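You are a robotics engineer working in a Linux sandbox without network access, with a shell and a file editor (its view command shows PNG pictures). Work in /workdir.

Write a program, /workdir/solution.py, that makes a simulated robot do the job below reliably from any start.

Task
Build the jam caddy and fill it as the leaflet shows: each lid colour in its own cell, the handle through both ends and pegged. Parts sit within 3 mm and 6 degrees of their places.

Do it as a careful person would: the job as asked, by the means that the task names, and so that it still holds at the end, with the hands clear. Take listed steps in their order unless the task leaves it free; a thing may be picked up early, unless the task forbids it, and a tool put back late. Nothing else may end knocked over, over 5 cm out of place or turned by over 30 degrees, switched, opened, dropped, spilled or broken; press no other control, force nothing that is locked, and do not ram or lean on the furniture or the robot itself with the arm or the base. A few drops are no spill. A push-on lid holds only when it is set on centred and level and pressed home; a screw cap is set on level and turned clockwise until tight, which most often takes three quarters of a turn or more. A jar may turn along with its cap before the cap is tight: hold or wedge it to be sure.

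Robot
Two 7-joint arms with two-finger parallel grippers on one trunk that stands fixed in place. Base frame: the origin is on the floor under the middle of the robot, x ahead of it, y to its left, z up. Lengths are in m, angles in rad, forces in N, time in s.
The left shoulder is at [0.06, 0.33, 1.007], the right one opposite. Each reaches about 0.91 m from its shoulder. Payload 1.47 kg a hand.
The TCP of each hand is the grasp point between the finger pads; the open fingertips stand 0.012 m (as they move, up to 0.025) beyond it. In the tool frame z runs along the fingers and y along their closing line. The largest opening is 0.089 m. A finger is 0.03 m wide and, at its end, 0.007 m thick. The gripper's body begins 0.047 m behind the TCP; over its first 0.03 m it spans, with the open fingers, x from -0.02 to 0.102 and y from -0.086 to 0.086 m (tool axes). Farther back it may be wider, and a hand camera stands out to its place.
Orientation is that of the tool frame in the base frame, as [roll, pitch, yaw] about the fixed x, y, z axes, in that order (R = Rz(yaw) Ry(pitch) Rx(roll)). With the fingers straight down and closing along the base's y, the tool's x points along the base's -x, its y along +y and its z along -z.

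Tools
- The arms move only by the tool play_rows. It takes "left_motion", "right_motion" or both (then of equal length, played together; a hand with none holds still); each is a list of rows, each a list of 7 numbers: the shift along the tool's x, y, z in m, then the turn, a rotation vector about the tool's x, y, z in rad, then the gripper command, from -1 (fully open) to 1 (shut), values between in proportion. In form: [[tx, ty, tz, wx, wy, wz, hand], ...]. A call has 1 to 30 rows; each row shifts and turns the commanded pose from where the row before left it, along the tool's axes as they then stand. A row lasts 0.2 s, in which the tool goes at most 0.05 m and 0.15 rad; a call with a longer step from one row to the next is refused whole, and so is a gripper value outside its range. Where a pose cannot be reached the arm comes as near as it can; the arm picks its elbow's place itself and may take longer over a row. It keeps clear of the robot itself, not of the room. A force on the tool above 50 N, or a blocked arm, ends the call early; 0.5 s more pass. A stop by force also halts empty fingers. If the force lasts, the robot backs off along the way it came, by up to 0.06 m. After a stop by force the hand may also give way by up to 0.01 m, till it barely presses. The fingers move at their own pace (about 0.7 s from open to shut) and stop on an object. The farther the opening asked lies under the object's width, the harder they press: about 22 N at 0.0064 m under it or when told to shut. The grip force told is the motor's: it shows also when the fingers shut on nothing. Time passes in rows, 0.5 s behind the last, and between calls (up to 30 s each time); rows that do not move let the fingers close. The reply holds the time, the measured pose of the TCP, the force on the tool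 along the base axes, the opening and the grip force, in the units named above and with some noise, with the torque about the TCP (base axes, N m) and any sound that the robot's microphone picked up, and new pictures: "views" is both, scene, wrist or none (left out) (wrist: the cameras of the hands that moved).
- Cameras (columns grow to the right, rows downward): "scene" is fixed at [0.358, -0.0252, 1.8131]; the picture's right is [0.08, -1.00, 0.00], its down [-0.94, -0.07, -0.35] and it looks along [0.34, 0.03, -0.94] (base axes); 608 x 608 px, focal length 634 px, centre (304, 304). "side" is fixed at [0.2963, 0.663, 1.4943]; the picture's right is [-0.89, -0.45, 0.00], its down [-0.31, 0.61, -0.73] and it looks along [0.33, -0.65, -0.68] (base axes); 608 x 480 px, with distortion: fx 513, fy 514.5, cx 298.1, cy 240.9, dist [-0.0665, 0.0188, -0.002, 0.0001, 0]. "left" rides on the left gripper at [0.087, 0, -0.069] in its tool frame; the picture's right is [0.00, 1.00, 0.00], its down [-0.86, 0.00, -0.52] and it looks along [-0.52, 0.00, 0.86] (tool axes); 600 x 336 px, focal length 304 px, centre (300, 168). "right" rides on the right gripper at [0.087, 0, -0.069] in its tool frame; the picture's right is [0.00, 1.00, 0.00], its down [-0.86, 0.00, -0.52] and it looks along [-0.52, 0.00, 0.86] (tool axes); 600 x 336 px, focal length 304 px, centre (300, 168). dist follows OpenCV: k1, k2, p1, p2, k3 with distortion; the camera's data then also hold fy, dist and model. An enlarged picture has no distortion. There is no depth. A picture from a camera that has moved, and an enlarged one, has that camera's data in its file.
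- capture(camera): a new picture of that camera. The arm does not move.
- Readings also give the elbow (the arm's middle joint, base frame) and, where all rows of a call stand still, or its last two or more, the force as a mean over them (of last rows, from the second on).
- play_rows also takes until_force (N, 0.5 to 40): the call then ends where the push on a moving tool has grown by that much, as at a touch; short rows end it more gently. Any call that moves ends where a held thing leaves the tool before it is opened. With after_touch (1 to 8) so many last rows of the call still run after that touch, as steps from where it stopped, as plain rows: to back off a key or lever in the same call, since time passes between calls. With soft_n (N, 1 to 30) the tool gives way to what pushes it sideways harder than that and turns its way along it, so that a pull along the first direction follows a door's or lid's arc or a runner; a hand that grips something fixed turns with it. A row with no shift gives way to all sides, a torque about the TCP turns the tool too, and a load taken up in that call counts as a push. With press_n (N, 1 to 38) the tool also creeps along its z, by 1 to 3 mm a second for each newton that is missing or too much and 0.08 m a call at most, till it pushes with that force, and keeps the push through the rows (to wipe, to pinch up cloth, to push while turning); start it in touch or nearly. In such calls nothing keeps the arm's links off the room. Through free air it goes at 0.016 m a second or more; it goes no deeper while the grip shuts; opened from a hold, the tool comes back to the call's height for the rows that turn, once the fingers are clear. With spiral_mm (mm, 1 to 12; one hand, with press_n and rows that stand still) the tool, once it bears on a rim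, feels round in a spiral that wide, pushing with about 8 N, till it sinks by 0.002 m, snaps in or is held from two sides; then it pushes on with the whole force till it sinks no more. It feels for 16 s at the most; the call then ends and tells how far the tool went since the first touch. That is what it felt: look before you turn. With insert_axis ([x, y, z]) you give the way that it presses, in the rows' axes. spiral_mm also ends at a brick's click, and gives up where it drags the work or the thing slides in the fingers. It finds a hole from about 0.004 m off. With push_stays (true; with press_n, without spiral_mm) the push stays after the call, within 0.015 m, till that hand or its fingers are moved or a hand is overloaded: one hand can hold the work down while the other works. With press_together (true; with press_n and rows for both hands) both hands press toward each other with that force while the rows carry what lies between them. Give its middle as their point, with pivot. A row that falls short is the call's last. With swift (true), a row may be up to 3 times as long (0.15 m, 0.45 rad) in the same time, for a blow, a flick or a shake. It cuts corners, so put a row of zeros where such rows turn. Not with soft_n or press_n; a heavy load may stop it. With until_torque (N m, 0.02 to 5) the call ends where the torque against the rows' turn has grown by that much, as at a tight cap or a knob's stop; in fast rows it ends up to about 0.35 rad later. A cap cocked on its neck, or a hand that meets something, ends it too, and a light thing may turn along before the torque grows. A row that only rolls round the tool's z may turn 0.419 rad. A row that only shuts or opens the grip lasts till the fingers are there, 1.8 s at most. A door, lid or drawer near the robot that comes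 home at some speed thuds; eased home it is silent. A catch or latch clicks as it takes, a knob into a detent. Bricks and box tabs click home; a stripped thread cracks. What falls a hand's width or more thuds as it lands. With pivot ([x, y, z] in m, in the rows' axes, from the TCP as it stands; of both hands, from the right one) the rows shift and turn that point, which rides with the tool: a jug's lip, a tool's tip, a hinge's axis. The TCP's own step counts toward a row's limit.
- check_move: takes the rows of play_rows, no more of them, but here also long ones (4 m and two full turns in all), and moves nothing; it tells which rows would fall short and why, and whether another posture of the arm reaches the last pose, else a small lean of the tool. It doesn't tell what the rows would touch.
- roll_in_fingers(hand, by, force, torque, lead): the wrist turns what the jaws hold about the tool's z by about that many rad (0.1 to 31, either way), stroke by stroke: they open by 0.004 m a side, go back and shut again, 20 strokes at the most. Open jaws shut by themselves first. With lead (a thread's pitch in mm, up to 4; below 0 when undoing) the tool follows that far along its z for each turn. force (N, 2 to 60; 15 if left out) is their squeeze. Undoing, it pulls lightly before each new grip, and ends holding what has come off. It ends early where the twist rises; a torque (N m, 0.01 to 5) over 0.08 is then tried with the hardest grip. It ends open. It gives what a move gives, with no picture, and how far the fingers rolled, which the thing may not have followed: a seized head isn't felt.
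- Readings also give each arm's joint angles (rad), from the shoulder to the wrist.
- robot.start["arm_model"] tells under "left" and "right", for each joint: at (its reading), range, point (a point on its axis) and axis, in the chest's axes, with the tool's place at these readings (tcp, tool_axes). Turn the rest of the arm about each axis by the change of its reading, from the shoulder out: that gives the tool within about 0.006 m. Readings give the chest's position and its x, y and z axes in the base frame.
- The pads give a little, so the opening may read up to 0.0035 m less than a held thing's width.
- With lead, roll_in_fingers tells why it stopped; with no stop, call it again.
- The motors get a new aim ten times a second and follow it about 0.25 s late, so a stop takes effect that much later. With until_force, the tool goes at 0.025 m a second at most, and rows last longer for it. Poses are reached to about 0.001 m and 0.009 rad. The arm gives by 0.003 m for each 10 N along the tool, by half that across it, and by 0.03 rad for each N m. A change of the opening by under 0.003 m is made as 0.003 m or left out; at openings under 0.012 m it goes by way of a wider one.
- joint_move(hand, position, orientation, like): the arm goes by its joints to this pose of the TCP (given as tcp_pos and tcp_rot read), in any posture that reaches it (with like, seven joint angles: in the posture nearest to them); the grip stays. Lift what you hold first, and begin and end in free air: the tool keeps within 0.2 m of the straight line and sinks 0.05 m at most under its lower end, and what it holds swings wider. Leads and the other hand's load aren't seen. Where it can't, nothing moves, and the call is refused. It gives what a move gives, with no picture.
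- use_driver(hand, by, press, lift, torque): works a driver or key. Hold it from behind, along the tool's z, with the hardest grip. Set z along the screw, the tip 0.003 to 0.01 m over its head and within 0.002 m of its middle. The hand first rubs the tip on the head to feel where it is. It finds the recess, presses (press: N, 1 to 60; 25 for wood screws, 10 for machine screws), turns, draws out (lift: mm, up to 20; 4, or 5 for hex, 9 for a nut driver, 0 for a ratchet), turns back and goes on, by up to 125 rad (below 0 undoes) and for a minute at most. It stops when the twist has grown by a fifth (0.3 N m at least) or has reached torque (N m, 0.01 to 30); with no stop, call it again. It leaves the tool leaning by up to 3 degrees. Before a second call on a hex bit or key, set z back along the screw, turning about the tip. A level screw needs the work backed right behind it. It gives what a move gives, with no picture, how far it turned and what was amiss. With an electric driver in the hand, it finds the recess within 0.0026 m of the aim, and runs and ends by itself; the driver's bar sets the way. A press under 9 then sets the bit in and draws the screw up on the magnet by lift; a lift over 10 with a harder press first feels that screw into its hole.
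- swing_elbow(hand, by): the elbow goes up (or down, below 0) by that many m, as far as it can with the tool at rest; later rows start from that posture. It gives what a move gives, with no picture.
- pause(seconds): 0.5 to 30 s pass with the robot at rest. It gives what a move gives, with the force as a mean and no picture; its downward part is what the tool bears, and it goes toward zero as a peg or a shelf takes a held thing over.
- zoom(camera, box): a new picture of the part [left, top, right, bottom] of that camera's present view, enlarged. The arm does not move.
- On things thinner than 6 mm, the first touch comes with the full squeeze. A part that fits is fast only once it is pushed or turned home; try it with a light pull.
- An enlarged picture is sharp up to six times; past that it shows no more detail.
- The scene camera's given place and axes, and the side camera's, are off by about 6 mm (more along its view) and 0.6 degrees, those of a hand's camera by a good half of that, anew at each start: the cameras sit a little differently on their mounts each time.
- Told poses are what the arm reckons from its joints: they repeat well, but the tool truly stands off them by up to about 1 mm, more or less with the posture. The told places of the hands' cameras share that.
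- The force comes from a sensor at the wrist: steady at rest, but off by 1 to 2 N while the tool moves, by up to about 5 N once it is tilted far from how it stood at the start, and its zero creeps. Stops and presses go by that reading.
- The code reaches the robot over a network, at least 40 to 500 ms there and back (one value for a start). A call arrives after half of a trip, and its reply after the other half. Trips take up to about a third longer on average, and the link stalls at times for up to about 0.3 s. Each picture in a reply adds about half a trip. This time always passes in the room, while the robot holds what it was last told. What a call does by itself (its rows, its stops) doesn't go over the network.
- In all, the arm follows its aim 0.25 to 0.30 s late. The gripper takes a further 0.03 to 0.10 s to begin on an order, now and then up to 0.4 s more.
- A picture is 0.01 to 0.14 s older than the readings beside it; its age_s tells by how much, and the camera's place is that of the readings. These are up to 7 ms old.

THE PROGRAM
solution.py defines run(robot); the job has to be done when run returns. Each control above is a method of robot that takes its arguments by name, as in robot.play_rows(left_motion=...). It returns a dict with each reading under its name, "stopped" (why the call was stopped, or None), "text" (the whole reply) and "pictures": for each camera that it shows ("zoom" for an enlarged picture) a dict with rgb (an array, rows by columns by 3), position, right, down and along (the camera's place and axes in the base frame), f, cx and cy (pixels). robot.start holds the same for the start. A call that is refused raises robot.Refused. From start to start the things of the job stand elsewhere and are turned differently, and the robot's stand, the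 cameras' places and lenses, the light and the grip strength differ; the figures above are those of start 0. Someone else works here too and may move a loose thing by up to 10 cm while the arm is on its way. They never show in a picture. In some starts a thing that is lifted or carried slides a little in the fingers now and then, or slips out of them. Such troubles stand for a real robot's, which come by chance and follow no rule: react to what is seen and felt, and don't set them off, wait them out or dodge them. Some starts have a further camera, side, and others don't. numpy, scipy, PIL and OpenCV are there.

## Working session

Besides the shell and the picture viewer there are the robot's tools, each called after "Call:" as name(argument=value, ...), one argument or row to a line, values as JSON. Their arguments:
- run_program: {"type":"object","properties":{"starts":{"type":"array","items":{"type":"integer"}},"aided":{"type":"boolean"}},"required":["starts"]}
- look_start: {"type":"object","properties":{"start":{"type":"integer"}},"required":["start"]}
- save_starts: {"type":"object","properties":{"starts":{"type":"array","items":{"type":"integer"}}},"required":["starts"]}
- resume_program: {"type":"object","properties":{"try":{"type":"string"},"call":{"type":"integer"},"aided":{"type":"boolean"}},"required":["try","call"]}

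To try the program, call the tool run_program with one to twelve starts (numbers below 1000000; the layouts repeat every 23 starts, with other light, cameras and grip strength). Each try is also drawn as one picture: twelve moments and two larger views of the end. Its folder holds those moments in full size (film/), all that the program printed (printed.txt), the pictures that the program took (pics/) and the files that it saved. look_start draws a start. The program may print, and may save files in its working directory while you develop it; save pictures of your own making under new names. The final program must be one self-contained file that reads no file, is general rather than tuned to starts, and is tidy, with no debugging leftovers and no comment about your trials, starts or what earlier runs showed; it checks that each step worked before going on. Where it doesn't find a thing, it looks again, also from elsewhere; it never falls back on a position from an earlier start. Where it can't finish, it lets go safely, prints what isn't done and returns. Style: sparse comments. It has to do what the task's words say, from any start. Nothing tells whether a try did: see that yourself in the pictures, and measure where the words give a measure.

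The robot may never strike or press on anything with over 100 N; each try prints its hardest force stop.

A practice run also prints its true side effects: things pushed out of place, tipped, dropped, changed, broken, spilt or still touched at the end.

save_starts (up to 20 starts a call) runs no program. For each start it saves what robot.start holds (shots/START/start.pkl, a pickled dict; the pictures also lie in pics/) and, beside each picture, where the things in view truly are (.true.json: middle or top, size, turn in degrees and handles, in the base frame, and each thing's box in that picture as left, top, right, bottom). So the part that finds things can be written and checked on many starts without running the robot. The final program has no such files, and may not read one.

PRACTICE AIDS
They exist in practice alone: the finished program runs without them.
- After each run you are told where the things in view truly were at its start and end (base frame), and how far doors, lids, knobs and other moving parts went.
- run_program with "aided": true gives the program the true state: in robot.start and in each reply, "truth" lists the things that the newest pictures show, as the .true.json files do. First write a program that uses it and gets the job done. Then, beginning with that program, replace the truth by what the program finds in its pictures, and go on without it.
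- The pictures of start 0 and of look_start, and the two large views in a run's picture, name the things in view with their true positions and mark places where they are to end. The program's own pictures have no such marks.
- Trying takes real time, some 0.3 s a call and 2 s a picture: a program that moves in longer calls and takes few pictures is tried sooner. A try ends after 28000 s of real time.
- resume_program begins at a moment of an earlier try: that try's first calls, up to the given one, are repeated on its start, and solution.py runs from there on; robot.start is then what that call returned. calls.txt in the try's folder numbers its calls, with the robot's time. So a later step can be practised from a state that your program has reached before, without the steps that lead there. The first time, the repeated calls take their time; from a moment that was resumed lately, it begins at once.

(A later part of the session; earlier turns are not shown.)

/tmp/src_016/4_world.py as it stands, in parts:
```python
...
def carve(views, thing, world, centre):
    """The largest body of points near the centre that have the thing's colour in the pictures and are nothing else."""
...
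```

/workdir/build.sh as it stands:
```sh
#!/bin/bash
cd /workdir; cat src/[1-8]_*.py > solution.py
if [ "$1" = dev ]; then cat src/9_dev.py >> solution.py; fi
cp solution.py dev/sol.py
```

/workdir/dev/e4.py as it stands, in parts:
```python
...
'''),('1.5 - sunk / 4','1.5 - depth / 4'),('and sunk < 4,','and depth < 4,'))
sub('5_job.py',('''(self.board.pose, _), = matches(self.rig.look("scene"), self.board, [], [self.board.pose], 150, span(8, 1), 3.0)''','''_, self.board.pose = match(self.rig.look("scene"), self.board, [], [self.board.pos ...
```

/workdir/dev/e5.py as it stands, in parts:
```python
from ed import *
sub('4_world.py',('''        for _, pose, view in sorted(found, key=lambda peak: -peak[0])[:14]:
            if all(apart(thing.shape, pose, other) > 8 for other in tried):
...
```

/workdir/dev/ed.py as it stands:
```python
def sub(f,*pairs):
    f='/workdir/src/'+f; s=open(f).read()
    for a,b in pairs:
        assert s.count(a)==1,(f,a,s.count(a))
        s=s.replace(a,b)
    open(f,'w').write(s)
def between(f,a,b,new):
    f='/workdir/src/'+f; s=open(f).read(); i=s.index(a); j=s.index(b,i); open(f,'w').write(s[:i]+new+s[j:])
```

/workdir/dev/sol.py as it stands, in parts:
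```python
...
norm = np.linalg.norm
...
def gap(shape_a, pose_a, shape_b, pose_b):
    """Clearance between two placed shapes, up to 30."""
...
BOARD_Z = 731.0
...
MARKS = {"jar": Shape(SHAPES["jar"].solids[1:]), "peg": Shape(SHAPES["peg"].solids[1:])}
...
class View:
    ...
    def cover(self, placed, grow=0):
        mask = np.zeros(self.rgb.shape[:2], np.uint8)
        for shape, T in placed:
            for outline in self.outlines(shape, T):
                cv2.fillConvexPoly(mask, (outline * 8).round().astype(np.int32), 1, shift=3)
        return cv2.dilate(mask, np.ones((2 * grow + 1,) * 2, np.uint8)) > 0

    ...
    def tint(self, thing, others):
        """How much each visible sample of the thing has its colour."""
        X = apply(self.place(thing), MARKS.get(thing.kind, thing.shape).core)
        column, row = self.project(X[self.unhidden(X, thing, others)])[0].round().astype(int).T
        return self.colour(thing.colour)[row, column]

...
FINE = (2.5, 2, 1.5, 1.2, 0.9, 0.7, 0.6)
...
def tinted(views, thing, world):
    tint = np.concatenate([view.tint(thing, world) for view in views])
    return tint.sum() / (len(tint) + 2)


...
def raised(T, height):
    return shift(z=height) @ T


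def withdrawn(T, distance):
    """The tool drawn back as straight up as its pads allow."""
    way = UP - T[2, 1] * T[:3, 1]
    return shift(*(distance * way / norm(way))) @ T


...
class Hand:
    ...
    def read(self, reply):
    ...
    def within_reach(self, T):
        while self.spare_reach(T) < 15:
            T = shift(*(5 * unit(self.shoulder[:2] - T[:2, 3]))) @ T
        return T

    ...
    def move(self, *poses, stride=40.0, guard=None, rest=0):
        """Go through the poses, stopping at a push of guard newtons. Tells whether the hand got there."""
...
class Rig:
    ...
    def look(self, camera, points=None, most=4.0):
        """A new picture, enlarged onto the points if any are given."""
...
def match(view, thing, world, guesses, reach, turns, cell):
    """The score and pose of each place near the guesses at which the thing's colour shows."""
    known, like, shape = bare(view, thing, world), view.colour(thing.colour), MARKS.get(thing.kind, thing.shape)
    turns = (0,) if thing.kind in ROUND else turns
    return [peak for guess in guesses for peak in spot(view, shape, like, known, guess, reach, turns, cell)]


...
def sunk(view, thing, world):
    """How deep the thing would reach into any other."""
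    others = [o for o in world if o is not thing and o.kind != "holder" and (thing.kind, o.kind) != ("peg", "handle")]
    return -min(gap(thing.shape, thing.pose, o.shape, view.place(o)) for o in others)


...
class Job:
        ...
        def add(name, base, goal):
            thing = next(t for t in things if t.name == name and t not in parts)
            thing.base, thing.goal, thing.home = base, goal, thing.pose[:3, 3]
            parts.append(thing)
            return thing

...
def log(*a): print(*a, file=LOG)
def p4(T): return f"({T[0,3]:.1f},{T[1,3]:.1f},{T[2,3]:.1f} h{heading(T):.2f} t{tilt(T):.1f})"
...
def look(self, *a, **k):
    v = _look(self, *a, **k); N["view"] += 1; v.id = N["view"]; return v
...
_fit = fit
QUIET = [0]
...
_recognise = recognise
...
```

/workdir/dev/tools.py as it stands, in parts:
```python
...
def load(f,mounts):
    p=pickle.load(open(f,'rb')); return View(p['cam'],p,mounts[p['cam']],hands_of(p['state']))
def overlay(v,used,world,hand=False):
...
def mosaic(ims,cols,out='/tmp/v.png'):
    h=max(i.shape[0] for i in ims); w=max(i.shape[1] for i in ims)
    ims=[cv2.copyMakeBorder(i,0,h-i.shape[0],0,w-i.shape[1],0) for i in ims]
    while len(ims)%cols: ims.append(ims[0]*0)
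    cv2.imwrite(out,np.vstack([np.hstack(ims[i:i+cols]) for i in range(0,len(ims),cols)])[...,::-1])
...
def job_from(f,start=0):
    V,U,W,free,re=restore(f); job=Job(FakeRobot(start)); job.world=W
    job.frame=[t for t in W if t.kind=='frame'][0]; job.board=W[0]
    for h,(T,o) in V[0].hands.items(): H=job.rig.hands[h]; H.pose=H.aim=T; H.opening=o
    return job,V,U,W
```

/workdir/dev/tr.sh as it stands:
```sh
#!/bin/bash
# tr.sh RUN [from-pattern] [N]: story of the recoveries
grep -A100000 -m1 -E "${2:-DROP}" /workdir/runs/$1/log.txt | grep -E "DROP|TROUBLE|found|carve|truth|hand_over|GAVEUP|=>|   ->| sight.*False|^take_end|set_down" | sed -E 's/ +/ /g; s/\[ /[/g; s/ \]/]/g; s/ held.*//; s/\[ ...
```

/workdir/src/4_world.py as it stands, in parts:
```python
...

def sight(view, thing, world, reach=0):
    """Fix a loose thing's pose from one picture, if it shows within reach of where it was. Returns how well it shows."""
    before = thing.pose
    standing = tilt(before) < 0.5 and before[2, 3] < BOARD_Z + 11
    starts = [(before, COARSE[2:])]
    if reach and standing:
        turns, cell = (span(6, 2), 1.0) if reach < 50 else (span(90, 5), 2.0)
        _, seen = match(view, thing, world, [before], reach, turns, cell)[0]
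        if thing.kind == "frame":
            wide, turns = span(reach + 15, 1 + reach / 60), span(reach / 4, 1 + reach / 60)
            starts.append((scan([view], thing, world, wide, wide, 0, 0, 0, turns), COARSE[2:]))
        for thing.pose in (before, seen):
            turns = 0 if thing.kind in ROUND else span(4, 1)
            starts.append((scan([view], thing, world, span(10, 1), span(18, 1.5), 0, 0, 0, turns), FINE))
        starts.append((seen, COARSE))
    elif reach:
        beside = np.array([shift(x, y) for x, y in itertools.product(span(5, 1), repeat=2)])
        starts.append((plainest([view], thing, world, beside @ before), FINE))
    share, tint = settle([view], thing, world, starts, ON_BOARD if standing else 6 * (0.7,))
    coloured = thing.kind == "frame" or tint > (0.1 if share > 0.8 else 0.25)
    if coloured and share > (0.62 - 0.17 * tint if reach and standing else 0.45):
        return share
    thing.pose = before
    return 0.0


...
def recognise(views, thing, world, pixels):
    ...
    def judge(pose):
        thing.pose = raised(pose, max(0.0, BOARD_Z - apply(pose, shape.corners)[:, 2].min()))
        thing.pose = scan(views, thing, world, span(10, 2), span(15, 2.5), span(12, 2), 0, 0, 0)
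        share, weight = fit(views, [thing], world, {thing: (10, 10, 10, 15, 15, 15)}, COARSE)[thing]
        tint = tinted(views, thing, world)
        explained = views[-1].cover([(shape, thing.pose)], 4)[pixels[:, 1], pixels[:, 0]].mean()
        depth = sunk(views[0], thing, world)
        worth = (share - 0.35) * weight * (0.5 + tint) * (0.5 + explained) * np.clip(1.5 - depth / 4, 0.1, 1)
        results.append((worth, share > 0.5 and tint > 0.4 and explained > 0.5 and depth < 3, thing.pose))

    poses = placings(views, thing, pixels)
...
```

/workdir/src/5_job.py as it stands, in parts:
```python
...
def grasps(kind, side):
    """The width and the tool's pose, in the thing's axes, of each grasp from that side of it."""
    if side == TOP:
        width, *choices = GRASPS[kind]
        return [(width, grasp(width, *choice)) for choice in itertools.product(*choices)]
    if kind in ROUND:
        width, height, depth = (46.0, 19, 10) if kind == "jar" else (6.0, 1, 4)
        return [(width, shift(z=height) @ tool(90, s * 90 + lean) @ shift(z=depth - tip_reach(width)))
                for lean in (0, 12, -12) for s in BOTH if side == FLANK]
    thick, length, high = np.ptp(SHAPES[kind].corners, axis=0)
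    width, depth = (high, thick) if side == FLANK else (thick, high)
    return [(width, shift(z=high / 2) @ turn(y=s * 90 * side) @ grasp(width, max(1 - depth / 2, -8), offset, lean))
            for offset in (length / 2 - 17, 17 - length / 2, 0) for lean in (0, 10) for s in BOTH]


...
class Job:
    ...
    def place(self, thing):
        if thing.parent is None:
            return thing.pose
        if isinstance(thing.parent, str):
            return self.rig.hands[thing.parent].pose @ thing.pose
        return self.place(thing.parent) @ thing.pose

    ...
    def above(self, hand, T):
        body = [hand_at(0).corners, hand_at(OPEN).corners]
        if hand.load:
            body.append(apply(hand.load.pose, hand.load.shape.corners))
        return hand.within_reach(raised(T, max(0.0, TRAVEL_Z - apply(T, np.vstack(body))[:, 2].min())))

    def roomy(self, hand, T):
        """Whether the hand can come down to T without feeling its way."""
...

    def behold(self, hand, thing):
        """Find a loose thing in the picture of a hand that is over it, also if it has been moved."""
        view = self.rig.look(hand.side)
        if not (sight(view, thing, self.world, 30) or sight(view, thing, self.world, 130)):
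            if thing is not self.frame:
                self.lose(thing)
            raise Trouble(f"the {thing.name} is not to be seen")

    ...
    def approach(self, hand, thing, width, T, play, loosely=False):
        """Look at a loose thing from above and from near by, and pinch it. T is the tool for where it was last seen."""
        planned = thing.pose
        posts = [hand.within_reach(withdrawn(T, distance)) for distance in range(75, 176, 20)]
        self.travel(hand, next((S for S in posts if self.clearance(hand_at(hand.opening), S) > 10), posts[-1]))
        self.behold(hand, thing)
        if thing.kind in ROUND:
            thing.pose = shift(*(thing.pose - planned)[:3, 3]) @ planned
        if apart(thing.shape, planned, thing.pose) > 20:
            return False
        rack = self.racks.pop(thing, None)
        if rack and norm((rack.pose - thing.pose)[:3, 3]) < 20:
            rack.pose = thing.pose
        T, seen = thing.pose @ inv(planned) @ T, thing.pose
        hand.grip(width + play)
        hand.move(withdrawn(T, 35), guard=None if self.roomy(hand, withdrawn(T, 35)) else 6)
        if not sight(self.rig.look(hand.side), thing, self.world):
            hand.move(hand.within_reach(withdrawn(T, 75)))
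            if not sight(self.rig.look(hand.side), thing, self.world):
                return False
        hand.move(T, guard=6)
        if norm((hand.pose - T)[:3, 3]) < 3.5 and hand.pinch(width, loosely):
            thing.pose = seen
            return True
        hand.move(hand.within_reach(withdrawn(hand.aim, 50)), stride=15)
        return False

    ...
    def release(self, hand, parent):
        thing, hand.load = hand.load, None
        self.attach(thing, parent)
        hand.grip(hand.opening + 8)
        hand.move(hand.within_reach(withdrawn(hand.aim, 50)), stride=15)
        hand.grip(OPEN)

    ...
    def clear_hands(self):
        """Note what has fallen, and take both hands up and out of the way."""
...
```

```bash
cd /workdir; python - <<'E'
import sys; sys.path.insert(0,'dev')
from ed import *
sub('5_job.py',
("(6.0, 1, 4)","(6.0, 1, 3)"),
('''    def behold(self, hand, thing):
        """Find a loose thing in the picture of a hand that is over it, also if it has been moved."""
        view = self.rig.look(hand.side)
        if not (sight(view, thing, self.world, 30) or sight(view, thing, self.world, 130)):
''','''    def glance(self, hand, thing, *reaches):
        """Whether the hand's picture agrees with a loose thing being within one of these reaches of its place."""
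        view = self.rig.look(hand.side)
        return hidden(view, thing, self.world) or any(sight(view, thing, self.world, reach) for reach in reaches)

    def behold(self, hand, thing):
        """Find a loose thing from over it, also if it has been moved."""
        if not self.glance(hand, thing, 30, 130):
'''),
('''        if not sight(self.rig.look(hand.side), thing, self.world):
            hand.move(hand.within_reach(withdrawn(T, 75)))
            if not sight(self.rig.look(hand.side), thing, self.world):
''','''        if not self.glance(hand, thing, 0):
            hand.move(hand.within_reach(withdrawn(T, 75)))
            if not self.glance(hand, thing, 0):
'''),
('''                if hand.load:
                    self.release(hand, None)
        self.clear_hands()
''','''                if hand.load:
                    hand.move(raised(hand.aim, BOARD_Z - hand.aim[2, 3]), guard=4)
                    self.release(hand, None)
        self.clear_hands()
'''))
sub('4_world.py',
('''def sight(view''','''def hidden(view, thing, world):
    """Whether too little of the thing would show in the picture to judge by."""
    return len(view.tint(thing, world)) < len(MARKS.get(thing.kind, thing.shape).core) / 5


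def sight(view'''))
E
./build.sh dev; dev/tr.sh 023_start32 "DROP long" 22 | cut -c1-140; echo; dev/tr.sh 023_start24 "DROP slat" 30 | cut -c1-140
```

```text
DROP long divider (632.8,-34.6,884.4 h19.72 t0.1)
TROUBLE the long divider has slipped from the fingers
 truth [([0.702, 0.063, 0.77], -106.0, 90, [0.731, 0.81])]
 carve57 long divider scene 935px -> False middle [703. 63. 771.] h164 t90
 truth [([0.702, 0.063, 0.77], -106.0, 90, [0.731, 0.81])]
 carve63 long divider left 474px -> False middle [689. 14. 792.] h-16 t90
 truth [([0.702, 0.063, 0.77], -106.0, 90, [0.731, 0.81])]
 carve67 long divider left 500px -> False middle [618. 30. 787.] h100 t57
 truth [([0.702, 0.063, 0.77], -106.0, 90, [0.731, 0.81])]
 carve75 long divider left 678px -> False middle [777. 329. 715.] h-5 t26
TROUBLE the long divider is not to be found
 truth [([0.702, 0.063, 0.77], -106.0, 90, [0.731, 0.81])]
 carve85 long divider scene 943px -> False middle [702. 63. 771.] h164 t90
 truth [([0.702, 0.063, 0.77], -106.0, 90, [0.731, 0.81])]
 carve91 long divider left 472px -> False middle [689. 14. 792.] h-16 t91
 truth [([0.702, 0.063, 0.77], -106.0, 90, [0.731, 0.81])]
 carve95 long divider left 498px -> False middle [633. 22. 794.] h94 t37
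TROUBLE the long divider is not to be found
 truth [([0.702, 0.063, 0.77], -106.0, 90, [0.731, 0.81])]
 carve109 long divider scene 948px -> False middle [702. 63. 771.] h164 t91
 truth [([0.702, 0.063, 0.77], -106.0, 90, [0.731, 0.81])]
 carve115 long divider left 510px -> False middle [654. 54. 736.] h-49 t54

DROP slat (578.1,58.9,884.7 h0.99 t0.1)
TROUBLE the slat has slipped from the fingers
 truth [([0.686, 0.007, 0.756], -90.0, 0, [0.739, 0.773]), ([0.502, 0.077, 0.725], -87.0, 90, [0.722, 0.729])]
 carve46 slat scene 1280px -> True middle [504. 38. 732.] h2 t68
 found slat (488.4,37.4,725.5 h2.01 t68.4)
 -> left 34.0 (498.7,-31.7,746.8 h90.35 t157.9)
 -> left 34.0 (497.4,-26.0,747.9 h92.49 t158.0)
TROUBLE a call was refused (it found no way there; nothing moved)
TROUBLE the right hand does not get where it is sent
 -> left 34.0 (497.4,-26.0,747.9 h92.49 t158.0)
TROUBLE the left arm has met something
TROUBLE a call was refused (it found no way there; nothing moved)
TROUBLE the right hand does not get where it is sent
TROUBLE a call was refused (it found no way there; nothing moved)
 -> left 34.0 (497.4,-26.0,747.9 h92.49 t158.0)
 -> left 34.0 (497.1,-21.0,748.2 h92.56 t157.9)
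TROUBLE a call was refused (it found no way there; nothing moved)
TROUBLE the right hand does not get where it is sent
 -> left 34.0 (497.1,-21.0,748.2 h92.56 t157.9)
 -> left 34.0 (496.4,-15.9,748.3 h92.61 t157.9)
TROUBLE a call was refused (it found no way there; nothing moved)
TROUBLE the right hand does not get where it is sent
GAVEUP slat the right hand does not get where it is sent
 -> left 11.8 (687.8,315.6,774.0 h93.56 t165.0)
 => long divider (0.1,0.3,8.0 h0.14 t0.3) misfit 0.5
 -> left 5.8 (745.1,349.5,773.9 h-86.45 t165.0)
 => short divider (-0.6,-27.6,0.0 h90.27 t0.7) misfit 1.1
 -> left 5.8 (748.8,287.2,774.0 h93.53 t165.0)
 => short divider (-0.4,28.2,0.0 h90.03 t0.3) misfit 0.7
 -> right 45.0 (694.3,-190.7,799.0 h109.04 t170.0)
```

```bash
cd /workdir/dev; cat > t74.py <<'E'
from tools import *
import sol; sol.QUIET[0]=9
f=f'/workdir/runs/{sys.argv[1]}/carve{int(sys.argv[2]):03d}.pkl'
job,V,U,W=job_from(f); px=pickle.load(open(f,'rb'))['pixels']; t=U[0]; W.remove(t)
print(sol._recognise(V,t,W,px),p4(t.pose))
print('share',sol._fit(V,[t],W,{},(0.6,))[t],'tint',tinted(V,t,W),'expl',V[-1].cover([(t.shape,t.pose)],4)[px[:,1],px[:,0]].mean(),'depth',sunk(V[0],t,W),[(o.kind,round(gap(t.shape,t.pose,o.shape,V[0].place(o)),1)) for o in W if gap(t.shape,t.pose,o.shape,V[0].place(o))<5])
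ims=[overlay(v,[t],W) for v in V]; v=V[-1]; im=ims[-1]; im[px[:,1],px[:,0]]=(255,0,0)
mosaic(ims,3)
E
python t74.py 023_start32 57
```

```text
False (719.0,58.5,771.2 h164.30 t90.1)
share (np.float64(0.7944333996023857), np.float64(1257.5)) tint 0.20146832 expl 0.983957219251337 depth 3.728135027358803e-07 [('board', np.float64(-0.0)), ('frame', np.float64(0.3))]
```

View /tmp/v.png

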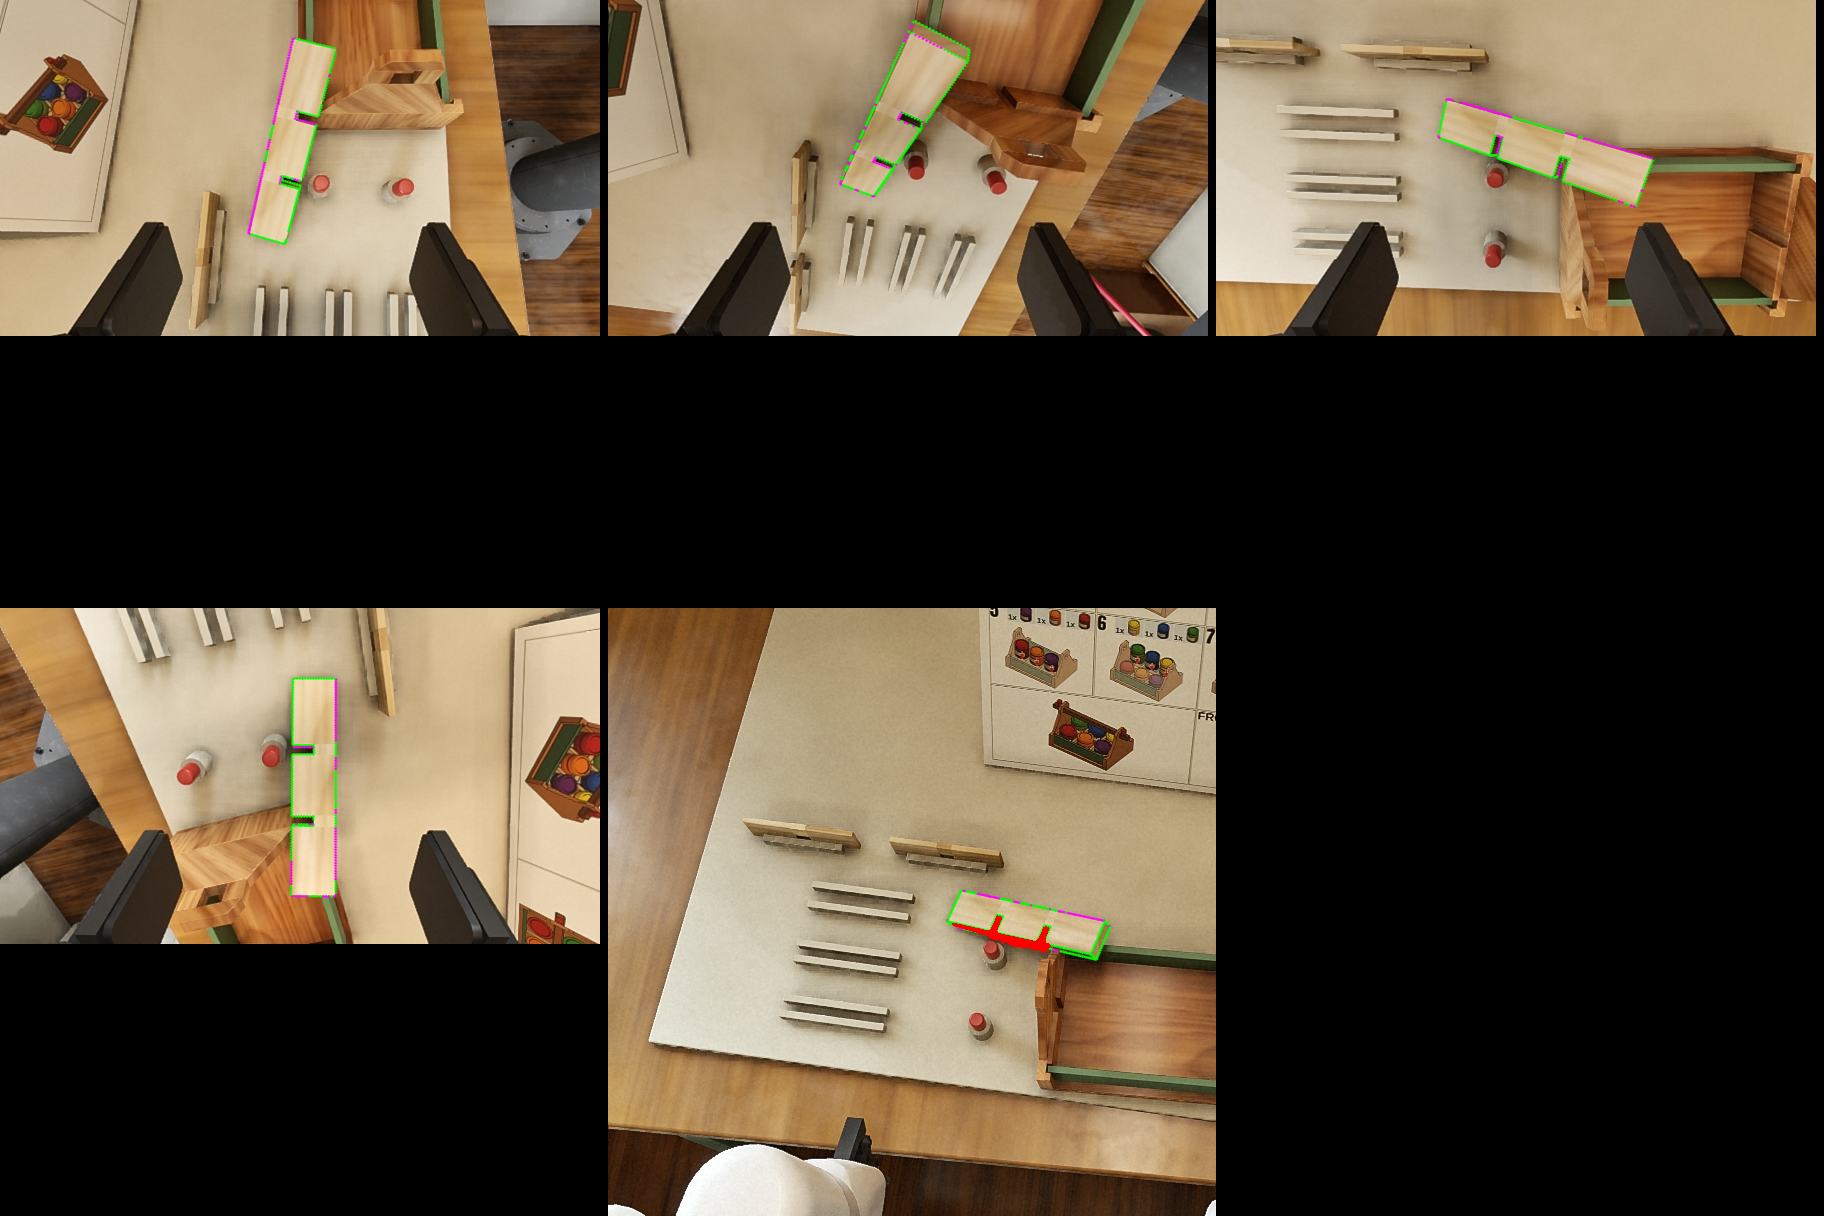

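```bash
cd /workdir/dev; cat > t75.py <<'E'
from tools import *
import sol,glob,re,ast; sol.QUIET[0]=9
rows=[]
for d in sorted(glob.glob('/workdir/runs/02[23]_start*')):
    L=open(d+'/log.txt').read().split('\n'); seen=set()
    for i,l in enumerate(L):
        m=re.match(r' carve(\d+) (.*?) (scene|left|right) (\d+)px -> (\w+) middle \[(.*?)\]',l)
        if not m or m[2].endswith('jar') or m[2]=='peg' and m[5]=='True': continue
        mid=np.array(m[6].split(),float); key=(m[2],m[5],tuple((mid/15).round()))
        if key in seen: continue
        seen.add(key)
        tr=ast.literal_eval(L[i-1].split('truth ')[1]); err=min([norm(np.array(t[0])*1000-mid) for t in tr] or [99])
        f=f'{d}/carve{int(m[1]):03d}.pkl'; job,V,U,W=job_from(f); px=pickle.load(open(f,'rb'))['pixels']; t=U[0]; W.remove(t)
        P=t.pose; sol._recognise(V,t,W,px)
        if t.pose is P: continue
        s,w=sol._fit(V,[t],W,{t:6*(1,)},FINE)[t]
        print(d[-11:],m[1],m[2],m[5],'err %.0f share %.2f/%.0f tint %.2f expl %.2f depth %.1f'%(err,s,w,tinted(V,t,W),V[-1].cover([(t.shape,t.pose)],4)[px[:,1],px[:,0]].mean(),sunk(V[0],t,W)),flush=True)
E
timeout 560 python t75.py 2>&1 | tail -50
```

```text
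022_start82 54 long divider True err 2 share 0.86/1434 tint 0.95 expl 0.84 depth 0.9
022_start82 67 long divider False err 62 share 0.40/1094 tint 0.77 expl 0.26 depth 1.5
022_start82 71 long divider False err 80 share 0.41/922 tint 0.30 expl 0.04 depth 5.9
022_start82 87 long divider False err 63 share 0.38/1098 tint 0.74 expl 0.14 depth 0.7
022_start82 91 long divider False err 45 share 0.28/1176 tint 0.87 expl 0.49 depth 5.7
022_start82 95 long divider False err 97 share 0.12/616 tint 0.67 expl 0.31 depth 5.8
022_start82 115 long divider False err 91 share 0.34/127 tint 0.55 expl 0.62 depth 4.5
022_start83 53 long divider True err 1 share 0.79/811 tint 0.67 expl 0.53 depth 1.2
022_start83 172 handle True err 2 share 0.69/1244 tint 0.99 expl 1.00 depth -9.2
022_start84 82 short divider True err 0 share 0.85/840 tint 0.85 expl 0.97 depth -12.1
022_start85 80 short divider False err 83 share 0.41/778 tint 0.78 expl 0.90 depth -7.5
022_start85 84 short divider True err 59 share 0.54/383 tint 0.40 expl 0.80 depth 3.5
022_start85 97 short divider False err 59 share 0.47/372 tint 0.42 expl 0.81 depth 3.6
022_start85 107 short divider False err 287 share 0.27/276 tint 0.05 expl 0.00 depth 12.0
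022_start85 117 short divider False err 91 share 0.39/840 tint 0.81 expl 0.76 depth 0.5
022_start85 144 short divider False err 273 share 0.24/570 tint 0.35 expl 0.04 depth -30.0
022_start85 154 short divider False err 132 share 0.45/807 tint 0.73 expl 0.82 depth 0.6
022_start85 158 short divider False err 59 share 0.44/706 tint 0.67 expl 0.80 depth 2.7
022_start85 168 short divider False err 264 share 0.26/596 tint 0.30 expl 0.00 depth -30.0
023_start23 38 slat True err 2 share 0.91/532 tint 0.96 expl 1.00 depth 0.5
023_start24 46 slat True err 40 share 0.61/354 tint 0.85 expl 1.00 depth -21.1
023_start25 54 long divider True err 0 share 0.84/865 tint 0.93 expl 1.00 depth 0.7
023_start25 182 handle True err 3 share 0.81/1289 tint 0.97 expl 1.00 depth -11.1
023_start26 68 short divider True err 1 share 0.87/597 tint 0.99 expl 0.89 depth 2.3
023_start27 82 short divider True err 1 share 0.80/848 tint 0.80 expl 0.95 depth -11.6
023_start28 54 long divider True err 1 share 0.67/1167 tint 0.83 expl 1.00 depth -7.6
023_start28 90 short divider True err 1 share 0.80/553 tint 0.93 expl 1.00 depth -0.2
023_start28 282 handle True err 1 share 0.76/1242 tint 0.94 expl 1.00 depth 1.4
023_start28 292 handle True err 1 share 0.82/1286 tint 0.93 expl 1.00 depth 1.0
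023_start29 68 short divider True err 1 share 0.93/598 tint 0.91 expl 1.00 depth 1.0
023_start30 35 slat True err 1 share 0.92/694 tint 0.96 expl 1.00 depth -0.7
023_start31 79 short divider True err 1 share 0.82/903 tint 0.97 expl 1.00 depth 1.1
023_start31 88 short divider True err 1 share 0.83/566 tint 0.90 expl 1.00 depth 2.2
023_start31 100 short divider True err 1 share 0.82/627 tint 0.85 expl 1.00 depth 1.2
023_start32 57 long divider False err 1 share 0.81/1240 tint 0.20 expl 0.99 depth 0.6
023_start32 63 long divider False err 55 share 0.60/1086 tint 0.34 expl 1.00 depth 0.5
023_start32 67 long divider False err 92 share 0.23/776 tint 0.81 expl 0.00 depth 5.8
023_start32 75 long divider False err 282 share 0.00/0 tint 0.00 expl 1.00 depth 4.4
023_start32 95 long divider False err 84 share 0.17/683 tint 0.82 expl 0.00 depth 5.6
023_start32 115 long divider False err 60 share 0.13/458 tint 0.30 expl 0.76 depth 5.8
023_start32 127 long divider False err 224 share 0.37/718 tint 0.35 expl 0.81 depth 5.4
023_start32 147 long divider False err 83 share 0.20/666 tint 0.75 expl 0.05 depth 5.8
023_start32 155 long divider False err 269 share 0.00/0 tint 0.00 expl 1.00 depth 4.3
023_start32 171 long divider False err 79 share 0.22/755 tint 0.60 expl 0.08 depth 5.8
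023_start32 183 long divider False err 204 share 0.37/810 tint 0.45 expl 0.85 depth 4.6
023_start33 46 slat True err 1 share 0.86/1012 tint 0.98 expl 1.00 depth -11.8
023_start34 71 short divider True err 1 share 0.80/918 tint 0.99 expl 0.99 depth 0.2
023_start34 207 handle True err 1 share 0.73/1292 tint 0.99 expl 1.00 depth -0.7
```

```bash
cd /workdir; grep -h -E "^ sight[1-9].* (divider|slat|handle) r(0|30) " runs/0{17,18,22,23}_start*/log.txt | grep -v -E " t0\.[0-9]\)" | awk '{for(i=1;i<=NF;i++) if($i=="True"||$i=="False") print $2,$(i-1),$i,$(i+1),$(i+2)}' | sort -k3,3 -k5,5n | awk '$3=="False" || $5<0.45' | tr '\n' ';'; echo; n=$(grep -n "arm has met" runs/023_start34/log.txt | head -1 | cut -d: -f1); sed -n "$((n-16)),$((n+1))p" runs/023_start34/log.txt | cut -c1-175
```

```text
long r30 False 0.00 0.00;long r30 False 0.86 0.00;short r30 False 0.28 0.05;short r30 False 0.42 0.13;short r0 False 0.00 0.23;short r0 False 0.00 0.25;short r30 False 0.00 0.32;long r0 False 0.42 0.49;slat r30 False 0.10 0.72;short r30 False 0.27 0.86;short r30 False 0.25 0.90;long r30 False 0.00 0.98;long r30 True 0.78 0.33;long r0 True 0.85 0.37;long r0 True 0.48 0.43;
  #238 swing l (399.8,149.6,909.2 h90.27 t179.8) w88.7 F[ 0.  -0.4 -0.5] sp305 j7 -0.9 ey379   
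  #239 joint l (400.5,150.9,849.4 h89.82 t179.9) w88.7 F[ 0.  -0.3 -0.2] sp328 j7 -1.1 ey320   
  truth [([0.757, 0.344, 0.748], -92.0, 0, [0.731, 0.765]), ([0.722, 0.215, 0.741], -108.0, 114, [0.731, 0.751])]
 carve81 short divider scene 3965px -> True middle [722. 216. 742.] h-18 t117
   found  short divider (736.4,211.3,750.2 h-17.92 t117.3)
choose short divider [call 239, 894s]
   -> left 34.0 (702.5,187.0,765.3 h71.64 t156.1) held [-37.07 -17.    18.3  -73.72  61.86  61.86]
  #240 play_ r (501.8,-205.0,968.3 h83.66 t159.9) w88.7 F[-0.9  0.2  0. ] sp261 j7 1.6 ey-332   
  #241 play_ r (512.9,-210.7,974.3 h63.77 t158.1) w88.7 F[-0.9  0.   0.2] sp278 j7 1.9 ey-332   
  #242 play_ l (674.5,196.3,835.6 h71.59 t156.2) w88.7 F[ 0.1 -0.2 -0.4] sp176 j7 -2.2 ey292   
 sight82 short divider r30 True 0.88 0.93 (736.2,210.7,748.8 h-18.04 t117.6) moved 2.1
  #244 play_ l (674.4,196.4,835.5 h71.59 t156.2) w49.7 F[ 0.08 -0.21 -0.5 ] sp177 j7 -2.2 ey292   
  #245 play_ l (689.2,189.8,796.1 h71.68 t156.0) w49.7 F[-0.2 -0.2 -0.5] sp162 j7 -2.2 ey290   
 sight83 short divider r0 True 0.94 0.90 (736.5,210.9,748.4 h-17.89 t117.7) moved 0.7
  #247 play_ l (701.6,186.0,765.1 h71.68 t156.0) w49.7 F[ 0.  -0.3 -0.1] sp148 j7 -2.2 ey288 6 stopped in row 1 (left hand): the force on the tool changed by as much as w 
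  #248 play_ l (703.3,185.2,770.4 h71.57 t155.6) w0.0 F[-0.85 -0.08  1.2 ] sp148 j7 -2.2 ey288  stopped in row 1 (left hand): the force on the tool passed its limit at 50  
TROUBLE the left arm has met something
clear_hands  [call 248, 935s]
```

```bash
cd /workdir; python - <<'E'
import sys; sys.path.insert(0,'dev')
from ed import *
sub('4_world.py',
("""    coloured = thing.kind == "frame" or tint > (0.1 if share > 0.8 else 0.25)
    if coloured and share > (0.62 - 0.17 * tint if reach and standing else 0.45):
""","""    coloured = thing.kind == "frame" or tint > (0.1 if share > 0.8 else 0.25)
    if share > (0.62 - 0.17 * tint if reach and standing else 0.45) and (coloured or share > 0.7 and not standing):
"""),
("""        results.append((worth, share > 0.5 and tint > 0.4 and explained > 0.5 and depth < 3, thing.pose))
""","""        plain = share > 0.5 and tint > (0.1 if share > 0.7 else 0.4)
        results.append((worth, plain and explained > 0.5 and depth < 3, thing.pose))
"""))
E
./build.sh dev; grep -h -i -E "hardest|side effect" runs/02[23]_start*/printed.txt | cut -c1-200 | head; grep -l "passed its limit" runs/02*/log.txt; grep -h -A3 "^#248" runs/023_start34/texts.txt | cut -c1-700 | head -5
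```

```text
runs/021_start78/log.txt
runs/023_start24/log.txt
runs/023_start34/log.txt
#248 ["left joints allow a turn about the tool's z of", 'left_mean force', 'right_mean force', 'stopped in row 1 (left hand)', 'stops so far'] clock: 429.4
left_tcp_pos: [0.7033, 0.1852, 0.7704]
left_tcp_rot: [-2.739, -0.143, -1.953]
left_ft_force: [0.4, -1.1, 4.2]
```

```bash
cd /workdir; ls dev/*.json dev/prepare_only 2>/dev/null; cp -r src keep/src_024
```

```text
dev/drops.023.json
dev/drops.old.json
```

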